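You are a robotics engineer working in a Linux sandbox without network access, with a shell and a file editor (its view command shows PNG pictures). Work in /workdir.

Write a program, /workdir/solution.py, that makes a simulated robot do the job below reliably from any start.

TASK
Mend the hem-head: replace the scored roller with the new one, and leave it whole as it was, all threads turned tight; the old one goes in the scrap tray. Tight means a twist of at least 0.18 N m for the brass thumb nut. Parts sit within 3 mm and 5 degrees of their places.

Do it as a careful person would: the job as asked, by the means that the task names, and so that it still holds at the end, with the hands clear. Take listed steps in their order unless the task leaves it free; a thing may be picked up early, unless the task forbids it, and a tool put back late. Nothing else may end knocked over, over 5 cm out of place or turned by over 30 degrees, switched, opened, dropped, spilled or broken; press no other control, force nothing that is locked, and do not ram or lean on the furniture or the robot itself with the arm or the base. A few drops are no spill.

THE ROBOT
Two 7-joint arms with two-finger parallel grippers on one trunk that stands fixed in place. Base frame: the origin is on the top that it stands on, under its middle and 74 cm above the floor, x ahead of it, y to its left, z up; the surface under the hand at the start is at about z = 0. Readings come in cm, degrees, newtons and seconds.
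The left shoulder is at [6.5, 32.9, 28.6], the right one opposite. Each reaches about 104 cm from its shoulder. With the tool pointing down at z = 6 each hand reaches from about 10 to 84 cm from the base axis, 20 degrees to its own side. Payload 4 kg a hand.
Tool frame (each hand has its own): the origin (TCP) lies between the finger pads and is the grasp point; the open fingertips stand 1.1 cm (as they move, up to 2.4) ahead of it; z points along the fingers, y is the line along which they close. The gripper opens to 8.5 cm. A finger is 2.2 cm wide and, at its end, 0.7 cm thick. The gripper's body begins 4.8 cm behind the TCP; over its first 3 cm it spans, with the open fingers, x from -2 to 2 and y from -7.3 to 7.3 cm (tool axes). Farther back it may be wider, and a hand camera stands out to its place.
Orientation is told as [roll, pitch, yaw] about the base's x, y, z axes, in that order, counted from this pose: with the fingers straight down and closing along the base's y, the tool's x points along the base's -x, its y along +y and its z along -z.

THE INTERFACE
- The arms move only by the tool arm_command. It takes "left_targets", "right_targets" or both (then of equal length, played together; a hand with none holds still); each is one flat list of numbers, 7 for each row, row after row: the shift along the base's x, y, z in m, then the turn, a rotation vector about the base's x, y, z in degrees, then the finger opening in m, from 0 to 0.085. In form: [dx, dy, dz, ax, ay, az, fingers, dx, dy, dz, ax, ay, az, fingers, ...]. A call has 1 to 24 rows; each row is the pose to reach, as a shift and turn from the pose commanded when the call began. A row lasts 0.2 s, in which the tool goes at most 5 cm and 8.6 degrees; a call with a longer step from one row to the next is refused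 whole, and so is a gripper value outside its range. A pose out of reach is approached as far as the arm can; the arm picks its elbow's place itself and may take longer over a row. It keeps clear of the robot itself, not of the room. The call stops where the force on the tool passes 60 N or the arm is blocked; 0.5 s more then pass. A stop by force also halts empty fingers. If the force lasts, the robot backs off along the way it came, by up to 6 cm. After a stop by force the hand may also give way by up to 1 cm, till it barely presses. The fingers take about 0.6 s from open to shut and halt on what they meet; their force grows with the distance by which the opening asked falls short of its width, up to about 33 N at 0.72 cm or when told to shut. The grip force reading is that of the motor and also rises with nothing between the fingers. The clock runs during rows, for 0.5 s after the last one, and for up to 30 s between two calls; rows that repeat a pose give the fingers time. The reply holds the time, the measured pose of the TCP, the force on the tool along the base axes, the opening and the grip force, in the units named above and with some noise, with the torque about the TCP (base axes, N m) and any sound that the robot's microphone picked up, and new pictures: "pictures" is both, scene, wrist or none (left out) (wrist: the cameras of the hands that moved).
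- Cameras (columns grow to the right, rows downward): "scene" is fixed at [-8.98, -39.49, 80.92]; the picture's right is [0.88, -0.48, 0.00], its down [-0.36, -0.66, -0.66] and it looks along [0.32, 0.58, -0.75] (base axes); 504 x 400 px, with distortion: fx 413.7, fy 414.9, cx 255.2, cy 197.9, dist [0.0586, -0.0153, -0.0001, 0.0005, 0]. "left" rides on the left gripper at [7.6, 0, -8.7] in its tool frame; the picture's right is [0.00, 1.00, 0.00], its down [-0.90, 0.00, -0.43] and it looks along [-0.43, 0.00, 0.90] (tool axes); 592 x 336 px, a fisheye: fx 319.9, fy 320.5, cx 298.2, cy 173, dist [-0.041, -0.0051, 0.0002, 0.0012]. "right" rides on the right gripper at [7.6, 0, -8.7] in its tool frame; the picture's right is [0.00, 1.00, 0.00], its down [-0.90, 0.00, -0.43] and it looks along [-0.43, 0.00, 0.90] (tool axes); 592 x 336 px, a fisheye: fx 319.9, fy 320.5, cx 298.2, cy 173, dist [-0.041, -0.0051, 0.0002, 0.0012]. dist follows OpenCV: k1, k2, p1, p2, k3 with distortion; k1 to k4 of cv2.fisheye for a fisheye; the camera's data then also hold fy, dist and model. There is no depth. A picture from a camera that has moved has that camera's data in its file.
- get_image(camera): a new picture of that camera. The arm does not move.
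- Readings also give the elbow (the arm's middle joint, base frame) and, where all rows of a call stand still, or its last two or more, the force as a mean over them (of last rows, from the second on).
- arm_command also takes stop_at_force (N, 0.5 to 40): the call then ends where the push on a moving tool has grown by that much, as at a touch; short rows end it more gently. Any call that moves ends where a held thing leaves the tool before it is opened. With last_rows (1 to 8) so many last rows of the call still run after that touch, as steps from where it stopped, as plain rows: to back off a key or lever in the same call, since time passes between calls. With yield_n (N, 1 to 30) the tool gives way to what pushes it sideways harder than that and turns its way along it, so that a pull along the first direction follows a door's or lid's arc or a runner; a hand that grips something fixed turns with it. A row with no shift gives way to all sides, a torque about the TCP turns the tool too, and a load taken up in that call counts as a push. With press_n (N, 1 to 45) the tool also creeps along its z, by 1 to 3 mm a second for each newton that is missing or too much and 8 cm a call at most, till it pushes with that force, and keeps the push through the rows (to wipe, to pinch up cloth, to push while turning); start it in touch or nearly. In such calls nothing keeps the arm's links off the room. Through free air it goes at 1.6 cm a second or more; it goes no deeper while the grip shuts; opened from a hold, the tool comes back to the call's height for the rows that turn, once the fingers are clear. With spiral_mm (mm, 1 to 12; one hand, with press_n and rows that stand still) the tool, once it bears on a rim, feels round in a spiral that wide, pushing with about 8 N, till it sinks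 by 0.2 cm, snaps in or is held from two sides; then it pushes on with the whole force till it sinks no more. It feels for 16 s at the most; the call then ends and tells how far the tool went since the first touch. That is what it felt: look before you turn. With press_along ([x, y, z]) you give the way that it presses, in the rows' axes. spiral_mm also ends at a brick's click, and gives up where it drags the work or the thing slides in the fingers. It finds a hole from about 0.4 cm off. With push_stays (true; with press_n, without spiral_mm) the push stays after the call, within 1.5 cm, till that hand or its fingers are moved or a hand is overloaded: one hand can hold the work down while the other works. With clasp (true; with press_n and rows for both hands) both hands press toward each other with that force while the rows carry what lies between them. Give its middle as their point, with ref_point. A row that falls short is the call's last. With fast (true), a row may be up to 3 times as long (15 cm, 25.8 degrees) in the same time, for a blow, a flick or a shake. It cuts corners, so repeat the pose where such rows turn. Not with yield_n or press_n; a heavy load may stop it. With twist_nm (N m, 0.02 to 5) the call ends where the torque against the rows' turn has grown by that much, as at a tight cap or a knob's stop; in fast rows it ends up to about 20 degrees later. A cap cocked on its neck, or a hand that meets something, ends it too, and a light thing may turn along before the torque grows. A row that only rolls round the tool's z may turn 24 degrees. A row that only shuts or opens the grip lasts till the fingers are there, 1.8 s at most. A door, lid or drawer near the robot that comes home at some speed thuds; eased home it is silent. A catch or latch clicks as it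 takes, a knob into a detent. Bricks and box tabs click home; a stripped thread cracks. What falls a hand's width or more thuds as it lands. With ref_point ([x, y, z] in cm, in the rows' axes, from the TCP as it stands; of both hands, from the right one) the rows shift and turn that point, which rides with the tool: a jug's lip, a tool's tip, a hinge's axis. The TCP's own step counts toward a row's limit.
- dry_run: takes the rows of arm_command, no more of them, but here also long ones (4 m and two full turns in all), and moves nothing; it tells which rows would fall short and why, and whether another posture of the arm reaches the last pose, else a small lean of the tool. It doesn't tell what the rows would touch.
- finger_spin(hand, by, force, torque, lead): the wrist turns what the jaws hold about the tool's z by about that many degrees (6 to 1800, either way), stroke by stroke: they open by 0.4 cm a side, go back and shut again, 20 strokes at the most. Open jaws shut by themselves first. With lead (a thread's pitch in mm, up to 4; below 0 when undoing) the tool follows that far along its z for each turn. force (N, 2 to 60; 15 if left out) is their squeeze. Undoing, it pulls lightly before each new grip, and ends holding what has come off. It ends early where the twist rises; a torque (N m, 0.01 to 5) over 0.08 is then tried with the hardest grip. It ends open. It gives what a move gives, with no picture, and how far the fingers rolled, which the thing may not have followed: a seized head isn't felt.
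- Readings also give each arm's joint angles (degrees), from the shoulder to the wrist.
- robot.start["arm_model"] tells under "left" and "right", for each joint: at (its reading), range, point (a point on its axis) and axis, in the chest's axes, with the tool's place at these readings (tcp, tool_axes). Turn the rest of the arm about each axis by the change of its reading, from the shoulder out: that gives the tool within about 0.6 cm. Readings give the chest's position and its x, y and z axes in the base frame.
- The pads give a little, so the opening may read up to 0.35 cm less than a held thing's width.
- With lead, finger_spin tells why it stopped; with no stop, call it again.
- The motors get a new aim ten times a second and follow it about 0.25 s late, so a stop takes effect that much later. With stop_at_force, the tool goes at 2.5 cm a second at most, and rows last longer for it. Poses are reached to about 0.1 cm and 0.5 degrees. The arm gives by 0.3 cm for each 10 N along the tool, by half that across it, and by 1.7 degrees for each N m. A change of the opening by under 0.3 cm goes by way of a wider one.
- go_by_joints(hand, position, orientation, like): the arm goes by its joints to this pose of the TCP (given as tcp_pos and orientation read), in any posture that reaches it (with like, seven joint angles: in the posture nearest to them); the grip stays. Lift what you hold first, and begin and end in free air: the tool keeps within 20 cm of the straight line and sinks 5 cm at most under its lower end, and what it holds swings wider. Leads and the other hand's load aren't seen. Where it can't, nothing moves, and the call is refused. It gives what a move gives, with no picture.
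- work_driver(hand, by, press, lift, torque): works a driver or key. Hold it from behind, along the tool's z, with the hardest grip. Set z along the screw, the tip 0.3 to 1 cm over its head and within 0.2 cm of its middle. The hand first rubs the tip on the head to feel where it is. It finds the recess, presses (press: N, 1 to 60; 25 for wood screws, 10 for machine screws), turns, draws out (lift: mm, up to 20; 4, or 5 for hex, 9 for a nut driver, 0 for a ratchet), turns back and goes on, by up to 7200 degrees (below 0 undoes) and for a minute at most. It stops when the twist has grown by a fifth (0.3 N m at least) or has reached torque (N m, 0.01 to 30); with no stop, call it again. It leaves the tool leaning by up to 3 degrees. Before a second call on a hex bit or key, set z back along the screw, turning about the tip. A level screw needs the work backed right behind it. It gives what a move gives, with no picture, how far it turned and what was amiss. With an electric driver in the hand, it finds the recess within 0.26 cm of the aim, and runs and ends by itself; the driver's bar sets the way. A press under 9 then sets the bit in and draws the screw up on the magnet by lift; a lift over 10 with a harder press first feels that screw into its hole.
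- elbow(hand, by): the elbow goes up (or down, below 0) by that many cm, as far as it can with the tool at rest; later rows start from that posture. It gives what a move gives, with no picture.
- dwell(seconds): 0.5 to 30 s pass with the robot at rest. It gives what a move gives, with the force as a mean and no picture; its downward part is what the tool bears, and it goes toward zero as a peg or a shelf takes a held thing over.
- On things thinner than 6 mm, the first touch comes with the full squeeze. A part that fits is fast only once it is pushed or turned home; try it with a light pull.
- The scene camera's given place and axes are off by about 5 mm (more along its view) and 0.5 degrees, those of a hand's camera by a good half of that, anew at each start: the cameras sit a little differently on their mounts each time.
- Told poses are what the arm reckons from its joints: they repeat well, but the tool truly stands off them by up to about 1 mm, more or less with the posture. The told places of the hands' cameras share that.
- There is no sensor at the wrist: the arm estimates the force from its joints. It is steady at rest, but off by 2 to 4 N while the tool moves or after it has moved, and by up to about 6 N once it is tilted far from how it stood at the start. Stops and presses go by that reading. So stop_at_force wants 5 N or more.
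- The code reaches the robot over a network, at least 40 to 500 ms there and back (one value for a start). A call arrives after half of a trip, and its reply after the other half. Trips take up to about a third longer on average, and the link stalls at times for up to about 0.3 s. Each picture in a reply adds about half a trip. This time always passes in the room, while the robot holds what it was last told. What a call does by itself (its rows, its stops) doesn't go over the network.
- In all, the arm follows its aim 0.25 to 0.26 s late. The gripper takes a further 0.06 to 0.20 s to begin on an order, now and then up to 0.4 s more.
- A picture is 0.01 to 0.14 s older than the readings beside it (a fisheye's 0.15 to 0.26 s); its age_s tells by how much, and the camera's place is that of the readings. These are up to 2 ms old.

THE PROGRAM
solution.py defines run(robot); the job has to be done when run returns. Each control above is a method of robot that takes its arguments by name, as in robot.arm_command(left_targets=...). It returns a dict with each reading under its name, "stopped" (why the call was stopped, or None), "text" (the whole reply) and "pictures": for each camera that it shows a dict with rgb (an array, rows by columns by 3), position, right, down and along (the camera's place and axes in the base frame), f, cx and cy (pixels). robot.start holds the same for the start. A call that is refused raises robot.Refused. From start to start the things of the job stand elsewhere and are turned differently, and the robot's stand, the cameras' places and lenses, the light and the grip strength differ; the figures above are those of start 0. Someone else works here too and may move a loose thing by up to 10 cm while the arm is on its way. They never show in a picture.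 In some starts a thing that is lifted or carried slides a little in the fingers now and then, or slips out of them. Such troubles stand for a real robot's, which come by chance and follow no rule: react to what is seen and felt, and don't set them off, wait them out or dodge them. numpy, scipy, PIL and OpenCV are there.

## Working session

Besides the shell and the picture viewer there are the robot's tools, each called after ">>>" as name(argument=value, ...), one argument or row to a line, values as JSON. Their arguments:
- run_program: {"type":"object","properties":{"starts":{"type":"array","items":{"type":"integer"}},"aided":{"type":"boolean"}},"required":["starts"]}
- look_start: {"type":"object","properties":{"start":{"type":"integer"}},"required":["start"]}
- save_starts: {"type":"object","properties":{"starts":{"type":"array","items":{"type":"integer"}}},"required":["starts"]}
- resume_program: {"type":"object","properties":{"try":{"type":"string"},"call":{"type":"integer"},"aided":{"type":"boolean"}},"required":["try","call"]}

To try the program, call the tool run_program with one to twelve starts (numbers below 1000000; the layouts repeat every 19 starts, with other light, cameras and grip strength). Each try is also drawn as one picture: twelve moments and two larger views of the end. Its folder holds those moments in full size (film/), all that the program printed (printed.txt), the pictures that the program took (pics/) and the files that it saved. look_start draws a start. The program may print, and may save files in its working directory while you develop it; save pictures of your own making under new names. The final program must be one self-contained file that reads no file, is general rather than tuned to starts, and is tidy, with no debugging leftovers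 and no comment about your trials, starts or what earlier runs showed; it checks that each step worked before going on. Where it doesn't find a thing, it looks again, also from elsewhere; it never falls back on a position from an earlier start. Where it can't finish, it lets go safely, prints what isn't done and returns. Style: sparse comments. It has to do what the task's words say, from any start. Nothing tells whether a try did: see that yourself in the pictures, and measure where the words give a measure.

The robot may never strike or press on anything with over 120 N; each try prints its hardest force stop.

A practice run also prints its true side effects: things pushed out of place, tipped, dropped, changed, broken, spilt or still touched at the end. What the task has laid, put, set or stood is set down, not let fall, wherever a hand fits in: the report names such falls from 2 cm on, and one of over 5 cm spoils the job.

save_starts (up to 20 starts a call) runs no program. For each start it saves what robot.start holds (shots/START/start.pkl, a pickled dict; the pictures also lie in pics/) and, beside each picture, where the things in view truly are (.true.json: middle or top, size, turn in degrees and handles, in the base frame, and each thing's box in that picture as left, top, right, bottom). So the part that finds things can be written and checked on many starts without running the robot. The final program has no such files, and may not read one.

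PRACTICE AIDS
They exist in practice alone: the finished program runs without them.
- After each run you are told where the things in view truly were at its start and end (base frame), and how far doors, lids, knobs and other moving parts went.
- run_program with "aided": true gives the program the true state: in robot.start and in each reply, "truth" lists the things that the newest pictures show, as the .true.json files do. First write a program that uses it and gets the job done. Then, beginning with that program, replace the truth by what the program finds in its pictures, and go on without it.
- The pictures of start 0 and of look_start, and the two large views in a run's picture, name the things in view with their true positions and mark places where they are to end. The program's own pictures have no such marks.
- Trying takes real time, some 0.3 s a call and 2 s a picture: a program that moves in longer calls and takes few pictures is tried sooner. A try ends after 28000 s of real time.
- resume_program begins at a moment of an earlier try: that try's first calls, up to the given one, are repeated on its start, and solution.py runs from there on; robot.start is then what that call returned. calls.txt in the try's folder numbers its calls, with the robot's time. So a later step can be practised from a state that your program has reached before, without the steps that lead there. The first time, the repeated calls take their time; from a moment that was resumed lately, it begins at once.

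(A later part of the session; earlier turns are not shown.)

```bash
cd /workdir && cat src/e_arm.py src/c_vision.py; cat dev/build.sh dev/mkresume.sh dev/drop.py
```

```text
# ---------------------------------------------------------------- the arm

def between(start, goal, step=4.5, degrees=8.2):
    degrees /= 1 + max(length(start[3:5]), length(goal[3:5])) / 300
    count = int(max(length((goal - start)[:3]) / step, length((goal - start)[3:]) / degrees)) + 1
    return list(np.linspace(start, goal, count + 1)[1:])


class Arm:
    """The right arm. `state` follows the pose that it is told to hold, `pose` is the measured one."""

    def __init__(self, robot):
        self.robot = robot
        self.read(robot.start)
        self.state, self.opening = hand_state(self.pose), WIDE

    def read(self, reply):
        axes = Rotation.from_euler("xyz", reply["right_orientation"], degrees=True).as_matrix()
        self.pose = Pose(np.array(reply["right_tcp_pos"], float), axes)
        self.width, self.joints = reply["right_grip_width"], reply["right_joint angles"]
        self.stopped = reply["stopped"] or ""
        return reply

    def call(self, control, **arguments):
        try:
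            return self.read(control(**arguments))
        except self.robot.Refused as refusal:
            raise Setback(f"a move was refused: {refusal}") from None

    def adopt(self, gain):
        self.state = self.state + gain * (hand_state(self.pose) - self.state)

    def rows(self, states):
        start, targets = hand_pose(self.state), []
        for pose in map(hand_pose, states):
            spin = Rotation.from_matrix(pose.axes @ start.axes.T).as_rotvec(degrees=True)
            targets += [*(pose.place - start.place) / 100, *spin, self.opening / 100]
        return [float(target) for target in targets]

    def reaches(self, waypoints):
        rows = self.rows(waypoints[::-1][::len(waypoints) // 20 + 1][::-1])
        try:
            return "short" not in self.robot.dry_run(right_targets=rows)["text"]
        except self.robot.Refused:
            return False

    def play(self, states, opening=None, **options):
        """One call through these states. Returns whether the stop that was asked for ended it."""
        gripped = 0 if self.opening or opening else self.width
        self.opening = self.opening if opening is None else opening
        reply = self.call(self.robot.arm_command, right_targets=self.rows(states), **options)

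        way = [self.state, *states]
        fault = "a pose is out of reach" if "out of reach" in reply["text"] else "" if options else self.stopped
        if self.stopped or fault:
            path = np.concatenate([np.linspace(a, b, 60) for a, b in zip(way, states)])
            reached = length((path - hand_state(self.pose)) / SLACK).argmin()
            way = [*way[:reached // 60 + 1], path[reached]]
        self.state = np.array(way[-1], float)
        self.adopt(np.abs(hand_state(self.pose) - self.state) > SLACK)
        if "press_n" in options:
            self.adopt(np.array(["spiral_mm" in options] * 2 + [1, 0, 0, 0]))

        if self.width < gripped - 1.1:
            raise Setback("the part left the fingers")
        if fault:
            self.call(self.robot.arm_command, right_targets=self.rows(way[::-1]))
            self.adopt(1)
            raise Setback(fault)
        return bool(self.stopped)

    def glide(self, states, opening=None, **options):
        return any(self.play(states[k:k + 21], opening, **options) for k in range(0, len(states), 21))

    def follow(self, waypoints, opening=None):
        """Moves through free air."""
        self.glide([s for a, b in zip([self.state, *waypoints], waypoints) for s in between(a, b)], opening)
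        self.adopt(0.25)

    def approach(self, goal, step, force):
        """Moves straight to this state. Returns whether it met something."""
        return self.glide(between(self.state, goal, step), stop_at_force=force)

    def feel(self, z, step, force=6):
        return self.approach(raised(self.state, z - self.state[2]), step, force)

    def tug(self):
        """Pulls lightly on what the fingers hold and comes back. Returns whether it rose."""
        state, before = self.state, self.pose.place[2]
        self.feel(before + 0.45, 0.12)
        rose = self.pose.place[2] > before + 0.25
        self.play([state])
        return rose

    def grip(self, opening):
        self.play([self.state], opening)

    def roll(self, yaw, opening, goal, **options):
        """Sets the fingers, rolls the hand to this yaw and ends at the goal's place."""
        states = [self.state, *between(self.state, np.r_[self.state[:5], yaw], degrees=22), np.r_[goal[:5], yaw]]
        return self.play(states, opening, **options)

    def twist(self, torque):
        """Turns what is between the fingers clockwise. Returns whether that took this torque."""
        self.call(self.robot.finger_spin, hand="right", by=40, lead=10 * PITCH, force=30, torque=torque)
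        self.adopt(1)
        self.opening = self.width
        return "torque asked for" in self.stopped

    def ease_elbow(self, beyond=28):
        if abs(self.joints[2]) > beyond:
            self.call(self.robot.elbow, hand="right", by=20)

    def untangle(self):
        """Tries to bring the arm back by its joints if it has left its usual posture or has no straight way back."""
        stuck = not self.reaches(between(self.state, reaching(REST, EASY_YAW)))
        if stuck or np.abs(posture(self.pose) - self.joints).max() > 80:
            with suppress(Setback):
                self.feel(HIGH, 2, 15)
            with suppress(Setback):
                self.call(self.robot.go_by_joints, hand="right", position=REST.tolist(), orientation=[0, 0, EASY_YAW],
                          like=posture(level(REST, EASY_YAW)).tolist())
            self.adopt(1)

    def picture(self):
        self.call(self.robot.dwell, seconds=0.5)
        return self.robot.get_image(camera="right")["pictures"]["right"]


def stow_left_hand(robot):
    """Moves the left arm up and out to its own side, with its elbow straight up."""
    shift = np.r_[LEFT_REST - robot.start["left_tcp_pos"], 0, 0, 0]
    rise = raised(np.zeros(6), max(shift[2], 0))
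    rows = between(np.zeros(6), rise) + between(rise, shift)
    robot.arm_command(left_targets=[float(v) for row in rows for v in (*row / 100, WIDE / 100)])
    joints = posture(level(LEFT_REST), SHOULDER * [1, -1, 1]) * [-1, 1, -1, 1, -1, 1, -1]
    with suppress(robot.Refused):
        robot.go_by_joints(hand="left", position=LEFT_REST.tolist(), orientation=[0, 0, 0], like=joints.tolist())


# ---------------------------------------------------------------- vision

def sample(image, pixels):
    flat = pixels.reshape(-1, 2)
    padded = np.resize(flat, (len(flat) // 512 + 1, 512, 2)).astype(np.float32)
    values = cv2.remap(image, padded, None, cv2.INTER_LINEAR, borderMode=cv2.BORDER_REPLICATE)
    return values.reshape(-1, *image.shape[2:])[:len(flat)].reshape(pixels.shape[:-1] + image.shape[2:])


def is_colour(tint, colour):
    return length((tint - colour[:2]) / colour[2:]) < 1


def lenient_mean(scores):
    """A mean over views that makes little of the worst, in which the thing may be hidden."""
    return (scores.sum() - 0.8 * scores.min()) / (len(scores) - 0.8)


class View:
    """A picture of the hand's fisheye camera. `mount` corrects the camera's told pose."""

    def __init__(self, picture, mount, hidden_by=()):
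        self.told = Pose(np.array(picture["position"], float),
                         np.column_stack([picture[k] for k in ("right", "down", "along")]))
        self.camera = self.told.nudged(mount)
        self.focal = np.array([picture["f"], picture["fy"]])
        self.centre = np.array([picture["cx"], picture["cy"]])
        self.lens = np.r_[np.array(picture["dist"])[::-1], 1.0]
        self.image = cv2.GaussianBlur(picture["rgb"].astype(np.float32), (0, 0), 0.8) + 12
        self.open = np.zeros(self.image.shape[:2], np.float32)
        self.open[4:-4, 12:-12] = 1
        for solid in hidden_by:
            self.hide(solid)

    def silhouette(self, solid, margin):
        outline = cv2.convexHull(np.round(self.project(solid)).astype(np.int32))
        mask = cv2.fillConvexPoly(np.zeros(self.open.shape, np.uint8), outline, 1)
        return cv2.polylines(mask, [outline], True, 1, 2 * margin + 1) > 0

    def hide(self, solid):
        self.open[self.silhouette(solid, 2)] = 0

    def overlap(self, mask, solid):
        """How well the solid's silhouette and the patch of the mask round it cover each other."""
        inside, around = (self.silhouette(solid, margin) & (self.open > 0) for margin in (0, 8))
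        return np.count_nonzero(mask & inside) / max(np.count_nonzero(inside | mask & around), 1)

    def project(self, points):
        local = (points - self.camera.place) @ self.camera.axes
        radius = np.maximum(length(local[..., :2]), 1e-9)
        angle = np.minimum(np.arctan2(radius, local[..., 2]), 1.5)
        scale = angle * np.polyval(self.lens, angle ** 2) / radius
        return local[..., :2] * scale[..., None] * self.focal + self.centre

    def shows(self, points):
        return sample(self.open, self.project(points)) > 0.5

    def tint(self, points):
        return np.log(sample(self.image, self.project(points))) @ OPPONENT[:, 1:]

    def edges(self, model, pose):
        """The model's visible samples: points, normals in the picture, and weights that favour outlines."""
        points = pose(model[:, 0])
        sight = (self.camera.place - points) @ pose.axes
        facing = np.einsum("nkj,nj->nk", model[:, 2:], sight) > 0
        keep = facing.any(axis=1) & self.shows(points)
        along = self.project(points + 0.01 * model[:, 1] @ pose.axes.T) - self.project(points)
        normals = along[:, ::-1] * [1, -1] / np.maximum(length(along), 1e-9)[:, None]
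        return model[keep, 0], normals[keep], np.where(facing.all(axis=1), 0.5, 1.0)[keep]

    def match(self, model, pose, reach):
        """Pairs each visible sample with the best edge within `reach` pixels along its normal."""
        points, normals, weights = self.edges(model, pose)
        pixels = self.project(pose(points))
        offsets = np.arange(-reach - 1, reach + 1.01, 0.25)
        line = pixels[:, None] + offsets[:, None] * normals[:, None]
        side = normals[:, None, ::-1] * [1, -1]
        profile = sum(sample(self.image, line + s * side) for s in (-1.2, 0, 1.2))
        profile = profile / profile.mean(axis=1, keepdims=True) @ OPPONENT * [1, 1.5, 1.5]
        slope = length(profile[:, 4:] - profile[:, :-4])
        middle, offsets = slope[:, 2:-2], offsets[4:-4]
        peak = middle >= ndimage.maximum_filter1d(slope, 5, axis=1)[:, 2:-2]
        merit = middle * peak * np.exp(-0.7 * (offsets / reach) ** 2)
        weights = weights * np.clip((merit.max(axis=1) - 0.02) / 0.05, 0, 1)
        return points, normals, pixels + offsets[merit.argmax(axis=1), None] * normals, weights

    def misses(self, matches, pose):
        points, normals, targets, _ = matches
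        return np.sum((self.project(pose(points)) - targets) * normals, axis=1)

    def residuals(self, matches, pose, reach):
        miss = self.misses(matches, pose) * 3 / reach
        return matches[3] * np.sign(miss) * np.sqrt(np.log1p(miss ** 2))


def support(views, model, pose):
    """The share of the visible model that lies on edges of the pictures."""
    found = total = 0.0
    for view in views:
        matches = view.match(model, pose, 3)
        found += np.sum(matches[3] * np.exp(-0.5 * view.misses(matches, pose) ** 2))
        total += view.edges(model, pose)[2].sum()
    return found / max(total, 45)


def fit(views, model, pose, freedom, reaches=(6, 4, 2, 2), axes=np.eye(3)):
    """Refines a pose on the pictures' edges; `freedom` is its likely error along and about `axes`."""
    basis = np.kron(np.eye(2), pose.axes.T @ axes) @ np.diag(freedom)[:, np.array(freedom) > 0]
    step = np.zeros(basis.shape[1])

    def errors(trial, found, reach):
        moved = pose.nudged(basis @ trial)
        return np.concatenate([trial] + [v.residuals(m, moved, reach) for v, m in zip(views, found)])

    for reach in reaches:
        found = [view.match(model, pose.nudged(basis @ step), reach) for view in views]
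        step = least_squares(errors, step, method="lm", ftol=1e-4, args=(found, reach)).x
    pose = pose.nudged(basis @ step)
    return support(views, model, pose), pose


def calibrate(views, model, pose):
    """Fits the camera's mount together with the place of a fixed model that was seen from all round."""
    spread = np.array([0.3, 0.3, 0.3, 0.3, 0.3, 0.3, 1, 1, 0.01, 0.01, 0.01, 5])
    step = np.zeros(12)

    def apply(trial):
        for view in views:
            view.camera = view.told.nudged((trial * spread)[:6])
        return pose.nudged((trial * spread)[6:])

    def errors(trial, found, reach):
        moved = apply(trial)
        return np.concatenate([trial] + [v.residuals(m, moved, reach) for v, m in zip(views, found)])

    for reach in (20, 14, 10, 7, 5, 3, 2, 2):
        moved = apply(step)
        found = [view.match(model, moved, reach) for view in views]
        step = least_squares(errors, step, method="lm", ftol=1e-5, args=(found, reach)).x
    moved = apply(step)
    return support(views, model, moved), moved, (step * spread)[:6]


def plane(low, high, pitch, z):
    x, y = np.meshgrid(np.arange(low[0], high[0], pitch), np.arange(low[1], high[1], pitch), indexing="ij")
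    return np.dstack([x, y, np.full(x.shape, float(z))])


def footprint(part, pose, points, margin=0.0):
    local = level(pose(part.middle), pose.yaw).inverse()(points)
    if part.round:
        return length(local[..., :2]) < part.width / 2 + margin
    return np.all(np.abs(local[..., :2]) < np.array(part.size[:2]) / 2 + margin, axis=-1)


def patches(share, seen, points, part, count):
    """The level poses at which a map of colour shares best matches the part's footprint."""
    pitch = points[1, 0, 0] - points[0, 0, 0]
    half = pitch * np.ceil((length(np.array(part.size[:2])) / 2 + 2) / pitch)
    kernel = plane((-half, -half), (half + pitch / 2, half + pitch / 2), pitch, 0)

    def mean_in(mask):
        weights = (mask / mask.sum()).astype(np.float32)
        found, shown = (cv2.filter2D(m.astype(np.float32), -1, weights, borderType=cv2.BORDER_CONSTANT)
                        for m in (share, seen))
        return found / np.maximum(shown, 0.6)

    yaws = [0] if part.round else range(0, 180, 5)
    scores = []
    for yaw in yaws:
        inside, near, around = (footprint(part, level((0, 0, 0), yaw), kernel, m) for m in (0, 0.2, 1.4))
        scores.append(mean_in(inside) - mean_in(around & ~near))
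    best, which = np.max(scores, axis=0), np.argmax(scores, axis=0)
    peaks = np.argwhere((best == ndimage.maximum_filter(best, int(2.5 / pitch))) & (best > 0.2))
    peaks = sorted(map(tuple, peaks), key=lambda peak: -best[peak])[:count]
    return [(best[peak], level(points[peak], yaws[which[peak]])) for peak in peaks]


#!/bin/sh
cd /workdir
if [ "$1" = final ]; then cat src/[a-y]_*.py > solution.py; else cat src/[a-y]_*.py src/z_dev.py "$@" > solution.py; fi
python3 -m py_compile solution.py && wc -l solution.py
#!/bin/bash
# mkresume.sh run call 'statement' [harness]
python3 - "$@" <<'P'
import sys,pickle,zlib
s=[e[3] for e in pickle.load(open(f'/workdir/runs/{sys.argv[1]}/events.pkl','rb')) if e[0]=='step' and e[1]==int(sys.argv[2])][-1]
open('/tmp/res.py','w').write(f"import zlib as _z\n_SNAP=_z.decompress({zlib.compress(pickle.dumps(s))!r})\ndef _todo(job): {sys.argv[3]}\n")
P
dev/build.sh $4 dev/resume.py /tmp/res.py
# dev only: lets parts fall at random
_rng = np.random.default_rng(); _drops = {}
_travel = Job.travel
def _drop_travel(s, goal, opening=None):
    p = s.held
    far = length((goal - s.arm.state)[:2]) > 6
    if p and far and s.grasp.tilt < 10 and sum(_drops.values()) < _MAXDROPS and _drops.get(p.name, 0) < 1 and _rng.random() < _CHANCE:
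        _drops[p.name] = _drops.get(p.name, 0) + 1
        if _rng.random() < _FLIP and p.round:
            st = reaching(np.array([44, -28, _rng.uniform(4, 7)]), -232, _rng.uniform(70, 84))
            _travel(s, raised(st, 0)); _log('== DROP', p.name, st, 'call', _R.n, 't', 0)
            s.arm.grip(p.width + 1.2); s.arm.follow([raised(st, 6), np.r_[st[:2], 14, 0, 0, -230]]); s.arm.grip(0)
            raise Setback('dropped by the harness')
        way = s.route(goal, opening); way = way[:_rng.integers(1, len(way))]
        s.arm.follow(way[:-1] or way); st = way[-1]
        tipped = raised(st, 1.5) + np.r_[0, 0, 0, (_rng.uniform(10, 60) * turn(0, 0, st[5])[:, 1])[:2], 0] if _rng.random() < _TIPPED else st
        _log('== DROP', p.name, tipped, 'call', _R.n, 't', 0)
        if tipped is not st: s.arm.follow([raised(s.arm.state, 1.5), tipped])
        s.arm.play(between(s.arm.state, tipped, 0.9), p.width + 1.2)
        s.arm.follow([raised(tipped, 2), raised(st, 3)]); s.arm.grip(0)
        raise Setback('dropped by the harness')
    return _travel(s, goal, opening)
Job.travel = _drop_travel
_CHANCE, _TIPPED, _MAXDROPS, _FLIP = 0.6, 0.4, 5, 0.15
```

```bash
cd /workdir && cat dev/l.sh dev/resume.py src/z_dev.py; dev/mkresume.sh 035_start7 545 'job.inspected=job.bevel; job.attempt(job.refit, job.bevel)'
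```

```text
#!/bin/bash
# l.sh run fromline toline
sed -n "$2,$3p" runs/$1/log.txt | grep -v "dwell\|stops so far: [0-9]*$\|every row" | sed -E "s/ +/ /g; s/'//g; s/, /,/g; s/ F \[[^]]*\] [-0-9.]+//; s/arm_c //; s/stop_at_force/s/; s/right hand would fall short: //; s/ \(1 is at the shoulder\)//; s/right hand out of reach,approached as far as the arm can:/OOR/" | awk '/\. dry/{d++; if(d>2) next} !/\. dry/{if(d>2) print "   (" d " dry)"; d=0} {print}' | cut -c1-${W:-150}
# dev only: restores the job from a snapshot; needs _FROM=(run, call) and _todo(job)
def _run(robot):
    s = [e[3] for e in _pk.load(open(f'/workdir/runs/{_FROM[0]}/events.pkl', 'rb')) if e[0] == 'step' and e[1] == _FROM[1]][-1] if not _SNAP else _pk.loads(_SNAP)
    job = Job(robot); b = job.bench; P = {p.name: p for p in job.parts}
    for p in job.parts:
        p.pose = s['poses'][p.name] and Pose(*s['poses'][p.name]); p.home = s['homes'][p.name] and Pose(*s['homes'][p.name])
    b.head = Pose(*s['head']); b.table_tint = s['tint']; b.bare = np.unpackbits(s['bare'])[:b.bare.size].reshape(b.bare.shape) > 0; b.leaflet = s['leaflet'].astype(float)
    job.mount = s['mount']; job.held = P.get(s['held']); job.grasp = s['grasp'] and Pose(*s['grasp']); job.arm.state = s['state']; job.arm.opening = s['opening']
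    robot.n = 10
    try: _todo(job)
    except Setback as e: print('Not done', e)


# ================= DEV ONLY
import pickle as _pk, traceback as _tb, time as _time
_LOG = open('log.txt', 'w')
_EV = []
np.set_printoptions(precision=2, suppress=True, linewidth=200)
def _log(*a): print(*a, file=_LOG, flush=True)
_NAMES = {'scrap tray': 'scrap tray', 'scored roller': 'scored roller', 'new roller': 'new roller', 'spacer': 'bronze spacer', 'bevelled roller': 'bevelled pre-hem roller', 'bridge': 'blue bearing bridge', 'shaft nut': 'brass thumb nut', 'post nut': 'brass thumb nut'}
class _Robot:
    def __init__(s, r): s.r = r; s.start = r.start; s.Refused = r.Refused; s.n = 0; s.t = 0; s.truth = []; s.last = r.start
    def __getattr__(s, name):
        def f(**kw):
            s.n += 1
            o = getattr(s.r, name)(**kw)
            s.t = o.get('time_s', s.t)
            if name == 'get_image': s.truth = o.get('truth', []); s.pic = s.n
            elif name == 'dry_run': _log('      . dry', s.n, o['text'][:200].replace('\n', ' | '))
            else:
                s.last = o
                extra = [l[:170] for l in o['text'].split('\n') if not l.startswith(('left_', 'chest', 'right_', 'time_s', 'mean force', 'right joints allow', 'head pan', 'left joints allow')) and 'changed by as much' not in l and name != 'elbow']
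                opts = {k: v for k, v in kw.items() if 'targets' not in k and k != 'hand'}
                _log('      .', s.n, name[:5], opts or '', s.t, o['right_tcp_pos'], o['right_orientation'], 'F', o['right_ft_force'], o['right_wrist_torque'][2], 'w', o['right_grip_width'], o['right_grip_force'], 'j', np.round(o['right_joint angles' if s.n > 2 else 'left_joint angles']).astype(int).tolist(), 'STOP' if o['stopped'] else '')
                if extra: _log('    !', s.n, ' | '.join(extra))
            return o
        return f
def _truth(part, pose):
    c = pose(part.height / 2 * UP)
    ts = [t for t in _R.truth if t['name'] == _NAMES[part.name] and 'centre' in t]
    if not ts: return ''
    t = min(ts, key=lambda t: length(c - t['centre']))
    return f"err {c - t['centre']} true {t['centre']} tilt {t['tilt']} yaw {t['yaw']}"
def _desc(p): return f"{p.place} {Rotation.from_matrix(p.axes).as_euler('xyz', degrees=True).round(1)}"
def _wrap(cls, name, after=None, before=None):
    g = getattr(cls, name)
    def f(s, *a, **k):
        if before: before(s, name, *a)
        r = g(s, *a, **k)
        if after: after(s, r, *a)
        return r
    setattr(cls, name, f)
def _snap(job):
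    return dict(mount=job.mount, held=job.held and job.held.name, grasp=job.grasp and (job.grasp.place, job.grasp.axes), state=job.arm.state, opening=job.arm.opening, width=job.arm.width, hand=(job.arm.pose.place, job.arm.pose.axes),
                poses={p.name: p.pose and (p.pose.place.copy(), p.pose.axes) for p in job.parts}, homes={p.name: p.home and (p.home.place.copy(), p.home.axes) for p in job.parts}, head=job.bench.head and (job.bench.head.place, job.bench.head.axes), tint=job.bench.table_tint, bare=np.packbits(job.bench.bare), leaflet=job.bench.leaflet.astype(np.float16))
def _step(s, name, *a):
    _log('==', name, *[p.name for p in a if isinstance(p, Part)], 'call', _R.n, 't', _R.t)
    _EV.append(('step', _R.n, name, _snap(s)))
for _n in ('survey', 'lay_aside', 'scrap', 'refit', 'recover', 'search', 'retire', 'drag', 'fasten', 'review'):
    if hasattr(Job, _n): _wrap(Job, _n, before=_step)
_wrap(Job, 'look', lambda s, r: _EV.append(('look', _R.n, _R.truth, _snap(s))))
_wrap(Job, 'survey', lambda s, r: _log('  head', _desc(s.bench.head), 'mount', s.mount))
_wrap(Job, 'regard', lambda s, r, *a: s.held and _log('  regard', _R.pic, round(max(_Q), 2), _desc(s.grasp), _truth(s.held, s.arm.pose * s.grasp)))
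_wrap(Job, 'confirm', lambda s, r, p: _log('  confirm', _R.pic, round(_Q[-1], 2), _desc(p.pose), _truth(p, p.pose)))
_wrap(Job, 'seated', lambda s, r, p: _log('  tight', _R.pic, r, _desc(p.pose), _truth(p, p.pose)))
_wrap(Job, 'lower', lambda s, r, *a: _log('  lower gap %.2f' % r))
_wrap(Bench, 'find', lambda s, r, v, part, *a: _log('  find', _R.pic, part.name, round(r[0], 2), *((_desc(r[1]), _truth(part, r[1])) if r[1] else ())))
_wrap(Bench, 'find_fallen', lambda s, r, v, part, *a: _log('  fallen', _R.pic, part.name, round(r[0], 2), r[1](part.middle), 'T', round(r[1].tilt), _truth(part, r[1])))
_wrap(Job, 'choose', lambda s, r, o, p: _log('  choose' if length(r[3:5]) > 1 or abs(r[5] - EASY_YAW) > 80 else '  . choose', r, s.bench.clearances([r], p.width + PLAY, p)))
_Q = []; _fit = fit
def fit(*a, **k):
    r = _fit(*a, **k); _Q.append(r[0]); return r
_wrap(Job, 'regard', before=lambda *a: _Q.clear())
_run = run
def run(robot):
    global _R
    _R = _Robot(robot)
    try: _run(_R)
    except Exception: _log(_tb.format_exc()); print(_tb.format_exc()[-400:])
    finally:
        _pk.dump(_EV, open('events.pkl', 'wb')); print('calls', _R.n, 't', _R.t, 'cpu', round(_time.process_time()))
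1487 solution.py
```

>>> resume_program(
  try="035_start7",
  call=545,
  aided=true,
)

```text
start 7: the program ran to its end; ended at 1111 s after 62 calls; force stops 0; side effects: none; picture: runs/036_start7/film.png
truly, at the start (base frame, cm): new roller middle [26.1, -3.0, 1.0], turned -168.0 degrees; bevelled pre-hem roller middle [19.0, 16.0, 9.0], turned -90.0 degrees; blue bearing bridge middle [19.0, 19.6, 10.6], turned -90.0 degrees; brass thumb nut middle [19.0, 16.0, 12.1], turned -90.0 degrees; brass thumb nut middle [19.0, 23.2, 12.1], turned -90.0 degrees; scored roller middle [19.0, 16.0, 5.9], turned -90.0 degrees; scrap tray top [11.0, -16.0, 0.4], turned -90.0 degrees; leaflet middle [45.7, 15.0, 13.3], turned -94.0 degrees; scrap tray middle [11.0, -16.0, 1.4], turned -90.0 degrees
truly, at the end (base frame, cm): new roller middle [19.0, 16.0, 5.9], turned 115.0 degrees; bevelled pre-hem roller middle [19.0, 16.0, 9.0], turned 80.0 degrees; blue bearing bridge middle [26.5, -15.9, 0.6], turned -154.0 degrees; brass thumb nut middle [18.5, 1.7, 1.2], turned -103.0 degrees; brass thumb nut middle [37.0, -32.0, 0.9], turned 8.0 degrees; scored roller middle [10.9, -16.1, 1.4], turned -156.0 degrees; scrap tray top [11.0, -16.0, 0.4], turned -90.0 degrees; leaflet middle [45.8, 15.0, 13.3], turned -95.0 degrees; scrap tray middle [11.0, -16.0, 1.4], turned -90.0 degrees
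calls 72 t 1110.8 cpu 13
```

```bash
cd /workdir && dev/mkresume.sh 035_start0 192 'job.inspected=job.bridge; job.attempt(job.lay_aside, job.bridge)'; grep -n "^==" runs/035_start0/log.txt | head -20;  grep -n "^==" runs/035_start12/log.txt | sed -n 15,45p; grep -n "^==" runs/035_start4/log.txt | head
```

```text
1487 solution.py
4:== survey call 2 t 17.6
28:== lay_aside post nut call 32 t 57.7
94:== lay_aside shaft nut call 96 t 192.4
160:== lay_aside bridge call 160 t 324.9
170:== DROP bridge [  24.26   -3.4    13.76   17.32  -10.96 -122.62] call 168 t 0
176:== recover call 172 t 342.0
178:== search bridge call 173 t 343.1
194:== lay_aside bridge call 192 t 371.9
200:== recover call 196 t 383.1
202:== lay_aside bridge call 197 t 383.9
203:== drag bridge call 197 t 383.9
211:== search bridge call 203 t 395.2
232:== recover call 226 t 437.1
234:== lay_aside bridge call 227 t 438.2
241:== recover call 232 t 447.5
243:== lay_aside bridge call 233 t 448.5
244:== drag bridge call 233 t 448.5
252:== search bridge call 239 t 460.3
299:== recover call 289 t 560.0
301:== search bridge call 290 t 564.3
264:== recover call 255 t 547.6
266:== search bevelled roller call 256 t 548.8
283:== lay_aside bevelled roller call 276 t 589.8
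303:== search bevelled roller call 293 t 631.4
320:== lay_aside spacer call 313 t 678.1
330:== DROP spacer [  29.48   20.43   11.98   10.32  -21.16 -154.  ] call 321 t 0
335:== recover call 325 t 706.1
337:== search spacer call 326 t 707.4
352:== lay_aside spacer call 344 t 742.0
374:== scrap scored roller call 363 t 771.2
384:== DROP scored roller [  19.03   15.96   16.83    0.      0.   -150.  ] call 371 t 0
388:== recover call 374 t 791.7
390:== search scored roller call 375 t 793.2
405:== scrap scored roller call 393 t 829.5
425:== refit new roller call 410 t 866.0
440:== recover call 421 t 883.3
442:== search new roller call 422 t 884.8
458:== refit new roller call 441 t 924.2
477:== refit spacer call 457 t 955.2
501:== refit bevelled roller call 477 t 985.0
509:== lay_aside bevelled roller call 483 t 998.3
514:== recover call 485 t 1005.6
516:== search bevelled roller call 486 t 1007.1
612:== recover call 552 t 1150.0
615:== search bevelled roller call 553 t 1151.6
717:== recover call 619 t 1309.2
720:== search bevelled roller call 620 t 1310.3
830:== recover call 686 t 1474.4
833:== search bevelled roller call 687 t 1475.9
938:== recover call 755 t 1621.6
941:== search bevelled roller call 756 t 1623.0
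3:== survey call 2 t 6.6
27:== lay_aside post nut call 32 t 52.2
82:== DROP post nut [  18.95   33.21   16.86    0.      0.   -150.  ] call 85 t 0
86:== recover call 88 t 198.4
88:== search post nut call 89 t 199.8
217:== recover call 161 t 359.3
220:== search post nut call 162 t 360.3
```

>>> resume_program(
  try="035_start0",
  call=192,
  aided=true,
)

```text
start 0: the program ran to its end; ended at 454 s after 56 calls; force stops 0; side effects: none; picture: runs/037_start0/film.png
truly, at the start (base frame, cm): new roller middle [30.9, 8.0, 1.0], turned -179.0 degrees; bevelled pre-hem roller middle [19.0, 6.0, 9.0], turned -90.0 degrees; blue bearing bridge middle [19.0, 9.6, 10.6], turned -90.0 degrees; brass thumb nut middle [19.0, 6.0, 12.1], turned -90.0 degrees; brass thumb nut middle [19.0, 13.2, 12.1], turned -90.0 degrees; scored roller middle [19.0, 6.0, 5.9], turned -90.0 degrees; scrap tray top [13.3, -12.7, 0.4], turned -91.0 degrees; leaflet middle [49.3, 12.5, 13.3], turned -92.0 degrees; scrap tray middle [13.3, -12.7, 1.4], turned -91.0 degrees
truly, at the end (base frame, cm): new roller middle [30.9, 8.0, 1.0], turned -179.0 degrees; bevelled pre-hem roller middle [19.0, 6.0, 9.0], turned -90.0 degrees; blue bearing bridge middle [46.1, -29.1, 0.6], turned 130.0 degrees; brass thumb nut middle [30.2, -0.9, 0.9], turned -110.0 degrees; brass thumb nut middle [26.6, -6.4, 0.9], turned -113.0 degrees; scored roller middle [19.0, 6.0, 5.9], turned -90.0 degrees; scrap tray top [13.3, -12.7, 0.4], turned -91.0 degrees; scrap tray middle [13.3, -12.7, 1.4], turned -91.0 degrees; leaflet middle [49.3, 12.5, 13.3], turned -92.0 degrees
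Trying again: the fingers do not get round the bridge.
calls 66 t 453.9 cpu 13
```

```bash
cd /workdir && dev/l.sh 037_start0 1 80 | grep -v "^ \." | head -30; dev/mkresume.sh 035_start12 486 'job.attempt(job.search, job.bevel); job.attempt(job.refit, job.bevel)'
```

```text
== lay_aside bridge call 10 t 0
== recover call 14 t 379.8
== lay_aside bridge call 16 t 380.8
== drag bridge call 16 t 380.8
== search bridge call 22 t 392.2
 fallen 35 bridge 0.83 [30.15 -4.13 0.6 ] T 0 
 fallen 48 bridge 0.83 [30.12 -4.13 0.6 ] T 0 
 choose [ 33.07 -4.98 2.81 -5.51 -19.23 -195.98] (array([2.]),array([2.]))
 confirm 54 0.88 [30.02 -4.1 0. ] [ 0. 0. 163.9] 
 choose [ 48.01 -31.4 2.8 -15.32 -12.86 -230. ] (array([12.09]),array([8.06]))
 lower gap 0.02
 confirm 66 0.83 [ 45.95 -28.97 0. ] [ 0. 0. 130.] err [-0.15 0.13 -0. ] true [46.1,-29.1,0.6] tilt 180 yaw 130.0
1487 solution.py
```

>>> resume_program(
  try="035_start12",
  call=486,
  aided=true,
)

```text
start 12: the program ran to its end; ended at 1254 s after 134 calls; force stops 0; side effects: none; picture: runs/038_start12/film.png
truly, at the start (base frame, cm): new roller middle [15.4, 6.2, 1.0], turned -122.0 degrees; bevelled pre-hem roller middle [19.0, 16.0, 9.0], turned -90.0 degrees; blue bearing bridge middle [19.0, 19.6, 10.6], turned -90.0 degrees; brass thumb nut middle [19.0, 16.0, 12.1], turned -90.0 degrees; brass thumb nut middle [19.0, 23.2, 12.1], turned -90.0 degrees; scored roller middle [19.0, 16.0, 5.9], turned -90.0 degrees; scrap tray top [20.2, -11.7, 0.4], turned -116.0 degrees; leaflet middle [51.6, 16.2, 13.3], turned -89.0 degrees
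truly, at the end (base frame, cm): new roller middle [19.0, 16.0, 5.9], turned -124.0 degrees; bevelled pre-hem roller middle [19.0, 16.0, 9.0], turned -47.0 degrees; blue bearing bridge middle [33.6, 0.1, 0.6], turned -139.0 degrees; brass thumb nut middle [32.0, 10.0, 0.9], turned 163.0 degrees; brass thumb nut middle [23.6, 2.5, 0.9], turned -108.0 degrees; scored roller middle [20.3, -11.8, 1.4], turned -109.0 degrees; scrap tray top [20.2, -11.7, 0.4], turned -116.0 degrees; scrap tray middle [20.2, -11.7, 1.4], turned -116.0 degrees; leaflet middle [51.6, 16.2, 13.3], turned -89.0 degrees
Trying again: the part left the fingers.
Trying again: the part left the fingers.
calls 144 t 1253.5 cpu 46
```

```bash
cd /workdir && dev/l.sh 038_start12 1 200 | grep -v "^ \." | head -40; dev/mkresume.sh 035_start4 89 'job.attempt(job.search, job.nuts[1]); job.attempt(job.lay_aside, job.nuts[1])'
```

```text
== search bevelled roller call 10 t 0
 fallen 24 bevelled roller 0.69 [ 61.4 -22. 0.9] T 0 err [ 0.1 -0.1 0. ] true [61.3,-21.9,0.9] tilt 0 yaw 116.0
 fallen 37 bevelled roller 0.78 [ 61.35 -22.01 0.9 ] T 0 err [ 0.05 -0.11 -0. ] true [61.3,-21.9,0.9] tilt 0 yaw 116.0
== refit bevelled roller call 37 t 1054.5
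 choose [ 61.02 -22.01 2.49 0. -20. 0. ] (array([2.]),array([2.5]))
 confirm 42 0.59 [ 61.47 -21.94 0. ] [ 0. 0. -178.8] err [ 0.17 -0.04 -0. ] true [61.3,-21.9,0.9] tilt 0 yaw 116.0
== lay_aside bevelled roller call 43 t 1074.1
 choose [ 46.42 -28.8 2.5 -8.45 18.13 -155. ] (array([13.]),array([3.5]))
 lower gap 0.15
 confirm 55 0.88 [ 46.17 -28.98 0. ] [ 0. 0. -155.1] err [-0.03 -0.08 -0. ] true [46.2,-28.9,0.9] tilt 0 yaw -42.0
 find 59 bevelled roller 0.84 [ 46.18 -29. 0. ] [ 0. 0. -155.1] err [-0.02 -0.1 -0. ] true [46.2,-28.9,0.9] tilt 0 yaw -42.0
 confirm 64 0.78 [ 46.15 -28.98 0. ] [ 0. 0. -155.1] err [-0.05 -0.08 -0. ] true [46.2,-28.9,0.9] tilt 0 yaw -42.0
 ! 66 stopped in row 11 (right hand): the held thing left the tool; the commanded pose is now the measured one
== recover call 66 t 1112.9
== search bevelled roller call 68 t 1114.3
 fallen 81 bevelled roller 0.76 [ 39.9 -18.91 0.9 ] T 0 err [ 0.1 -0.11 -0. ] true [39.8,-18.8,0.9] tilt 0 yaw -53.0
 fallen 93 bevelled roller 0.8 [ 39.86 -18.83 0.9 ] T 0 err [ 0.06 -0.03 0. ] true [39.8,-18.8,0.9] tilt 0 yaw -53.0
== refit bevelled roller call 93 t 1158.5
 confirm 98 0.81 [ 39.77 -18.83 0. ] [ 0. 0. 176.6] err [-0.03 -0.03 0. ] true [39.8,-18.8,0.9] tilt 0 yaw -53.0
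 ! 100 stopped in row 7 (right hand): the held thing left the tool; the commanded pose is now the measured one
== recover call 100 t 1174.8
== search bevelled roller call 102 t 1176.1
 fallen 115 bevelled roller 0.77 [ 39.92 -18.86 0.9 ] T 0 err [ 0.12 -0.16 -0. ] true [39.8,-18.7,0.9] tilt 0 yaw -52.0
 fallen 128 bevelled roller 0.77 [ 39.86 -18.8 0.9 ] T 0 err [ 0.06 -0.1 0. ] true [39.8,-18.7,0.9] tilt 0 yaw -52.0
== refit bevelled roller call 128 t 1222.8
 confirm 133 0.8 [ 39.77 -18.83 0. ] [ 0. 0. 179.] err [-0.03 -0.13 0. ] true [39.8,-18.7,0.9] tilt 0 yaw -52.0
 regard 137 0.85 [ 0.03 0.06 -2.25] [0.1 0.3 0. ] err [-0.02 -0.05 0.06] true [19.0,15.9,14.7] tilt 0 yaw -47.0
 lower gap 0.03
 confirm 144 0.78 [18.96 15.96 8.1 ] [ 0. 0. -150.] err [-0.04 -0.04 -0. ] true [19.0,16.0,9.0] tilt 0 yaw -47.0
1487 solution.py
```

>>> resume_program(
  try="035_start4",
  call=89,
  aided=true,
)

```text
start 4: the program ran to its end; ended at 293 s after 53 calls; force stops 0; side effects: none; picture: runs/039_start4/film.png
truly, at the start (base frame, cm): new roller middle [5.8, 14.2, 1.0], turned 132.0 degrees; bevelled pre-hem roller middle [19.0, 26.0, 9.0], turned -90.0 degrees; blue bearing bridge middle [19.0, 29.6, 10.6], turned -90.0 degrees; brass thumb nut middle [19.0, 26.0, 12.1], turned -90.0 degrees; brass thumb nut middle [19.0, 33.2, 12.1], turned -90.0 degrees; scored roller middle [19.0, 26.0, 5.9], turned -90.0 degrees; scrap tray top [17.0, -0.3, 0.4], turned 58.0 degrees; leaflet middle [44.1, 31.3, 13.3], turned -85.0 degrees; scrap tray middle [17.0, -0.3, 1.4], turned 58.0 degrees
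truly, at the end (base frame, cm): new roller middle [5.8, 14.2, 1.0], turned 132.0 degrees; bronze spacer middle [19.0, 26.0, 7.5], turned -90.0 degrees; bevelled pre-hem roller middle [19.0, 26.0, 9.0], turned -90.0 degrees; blue bearing bridge middle [19.0, 29.6, 10.6], turned -90.0 degrees; brass thumb nut middle [19.0, 26.0, 12.1], turned -90.0 degrees; brass thumb nut middle [21.0, 12.0, 0.9], turned -163.0 degrees; scored roller middle [19.0, 26.0, 5.9], turned -90.0 degrees; scrap tray top [17.0, -0.3, 0.4], turned 58.0 degrees; scrap tray middle [17.0, -0.3, 1.4], turned 58.0 degrees; leaflet middle [44.1, 31.3, 13.3], turned -85.0 degrees
calls 63 t 292.6 cpu 26
```

```bash
cd /workdir && rm -rf src_v4 && cp -r src src_v4 && dev/build.sh
```

```text
1473 solution.py
```

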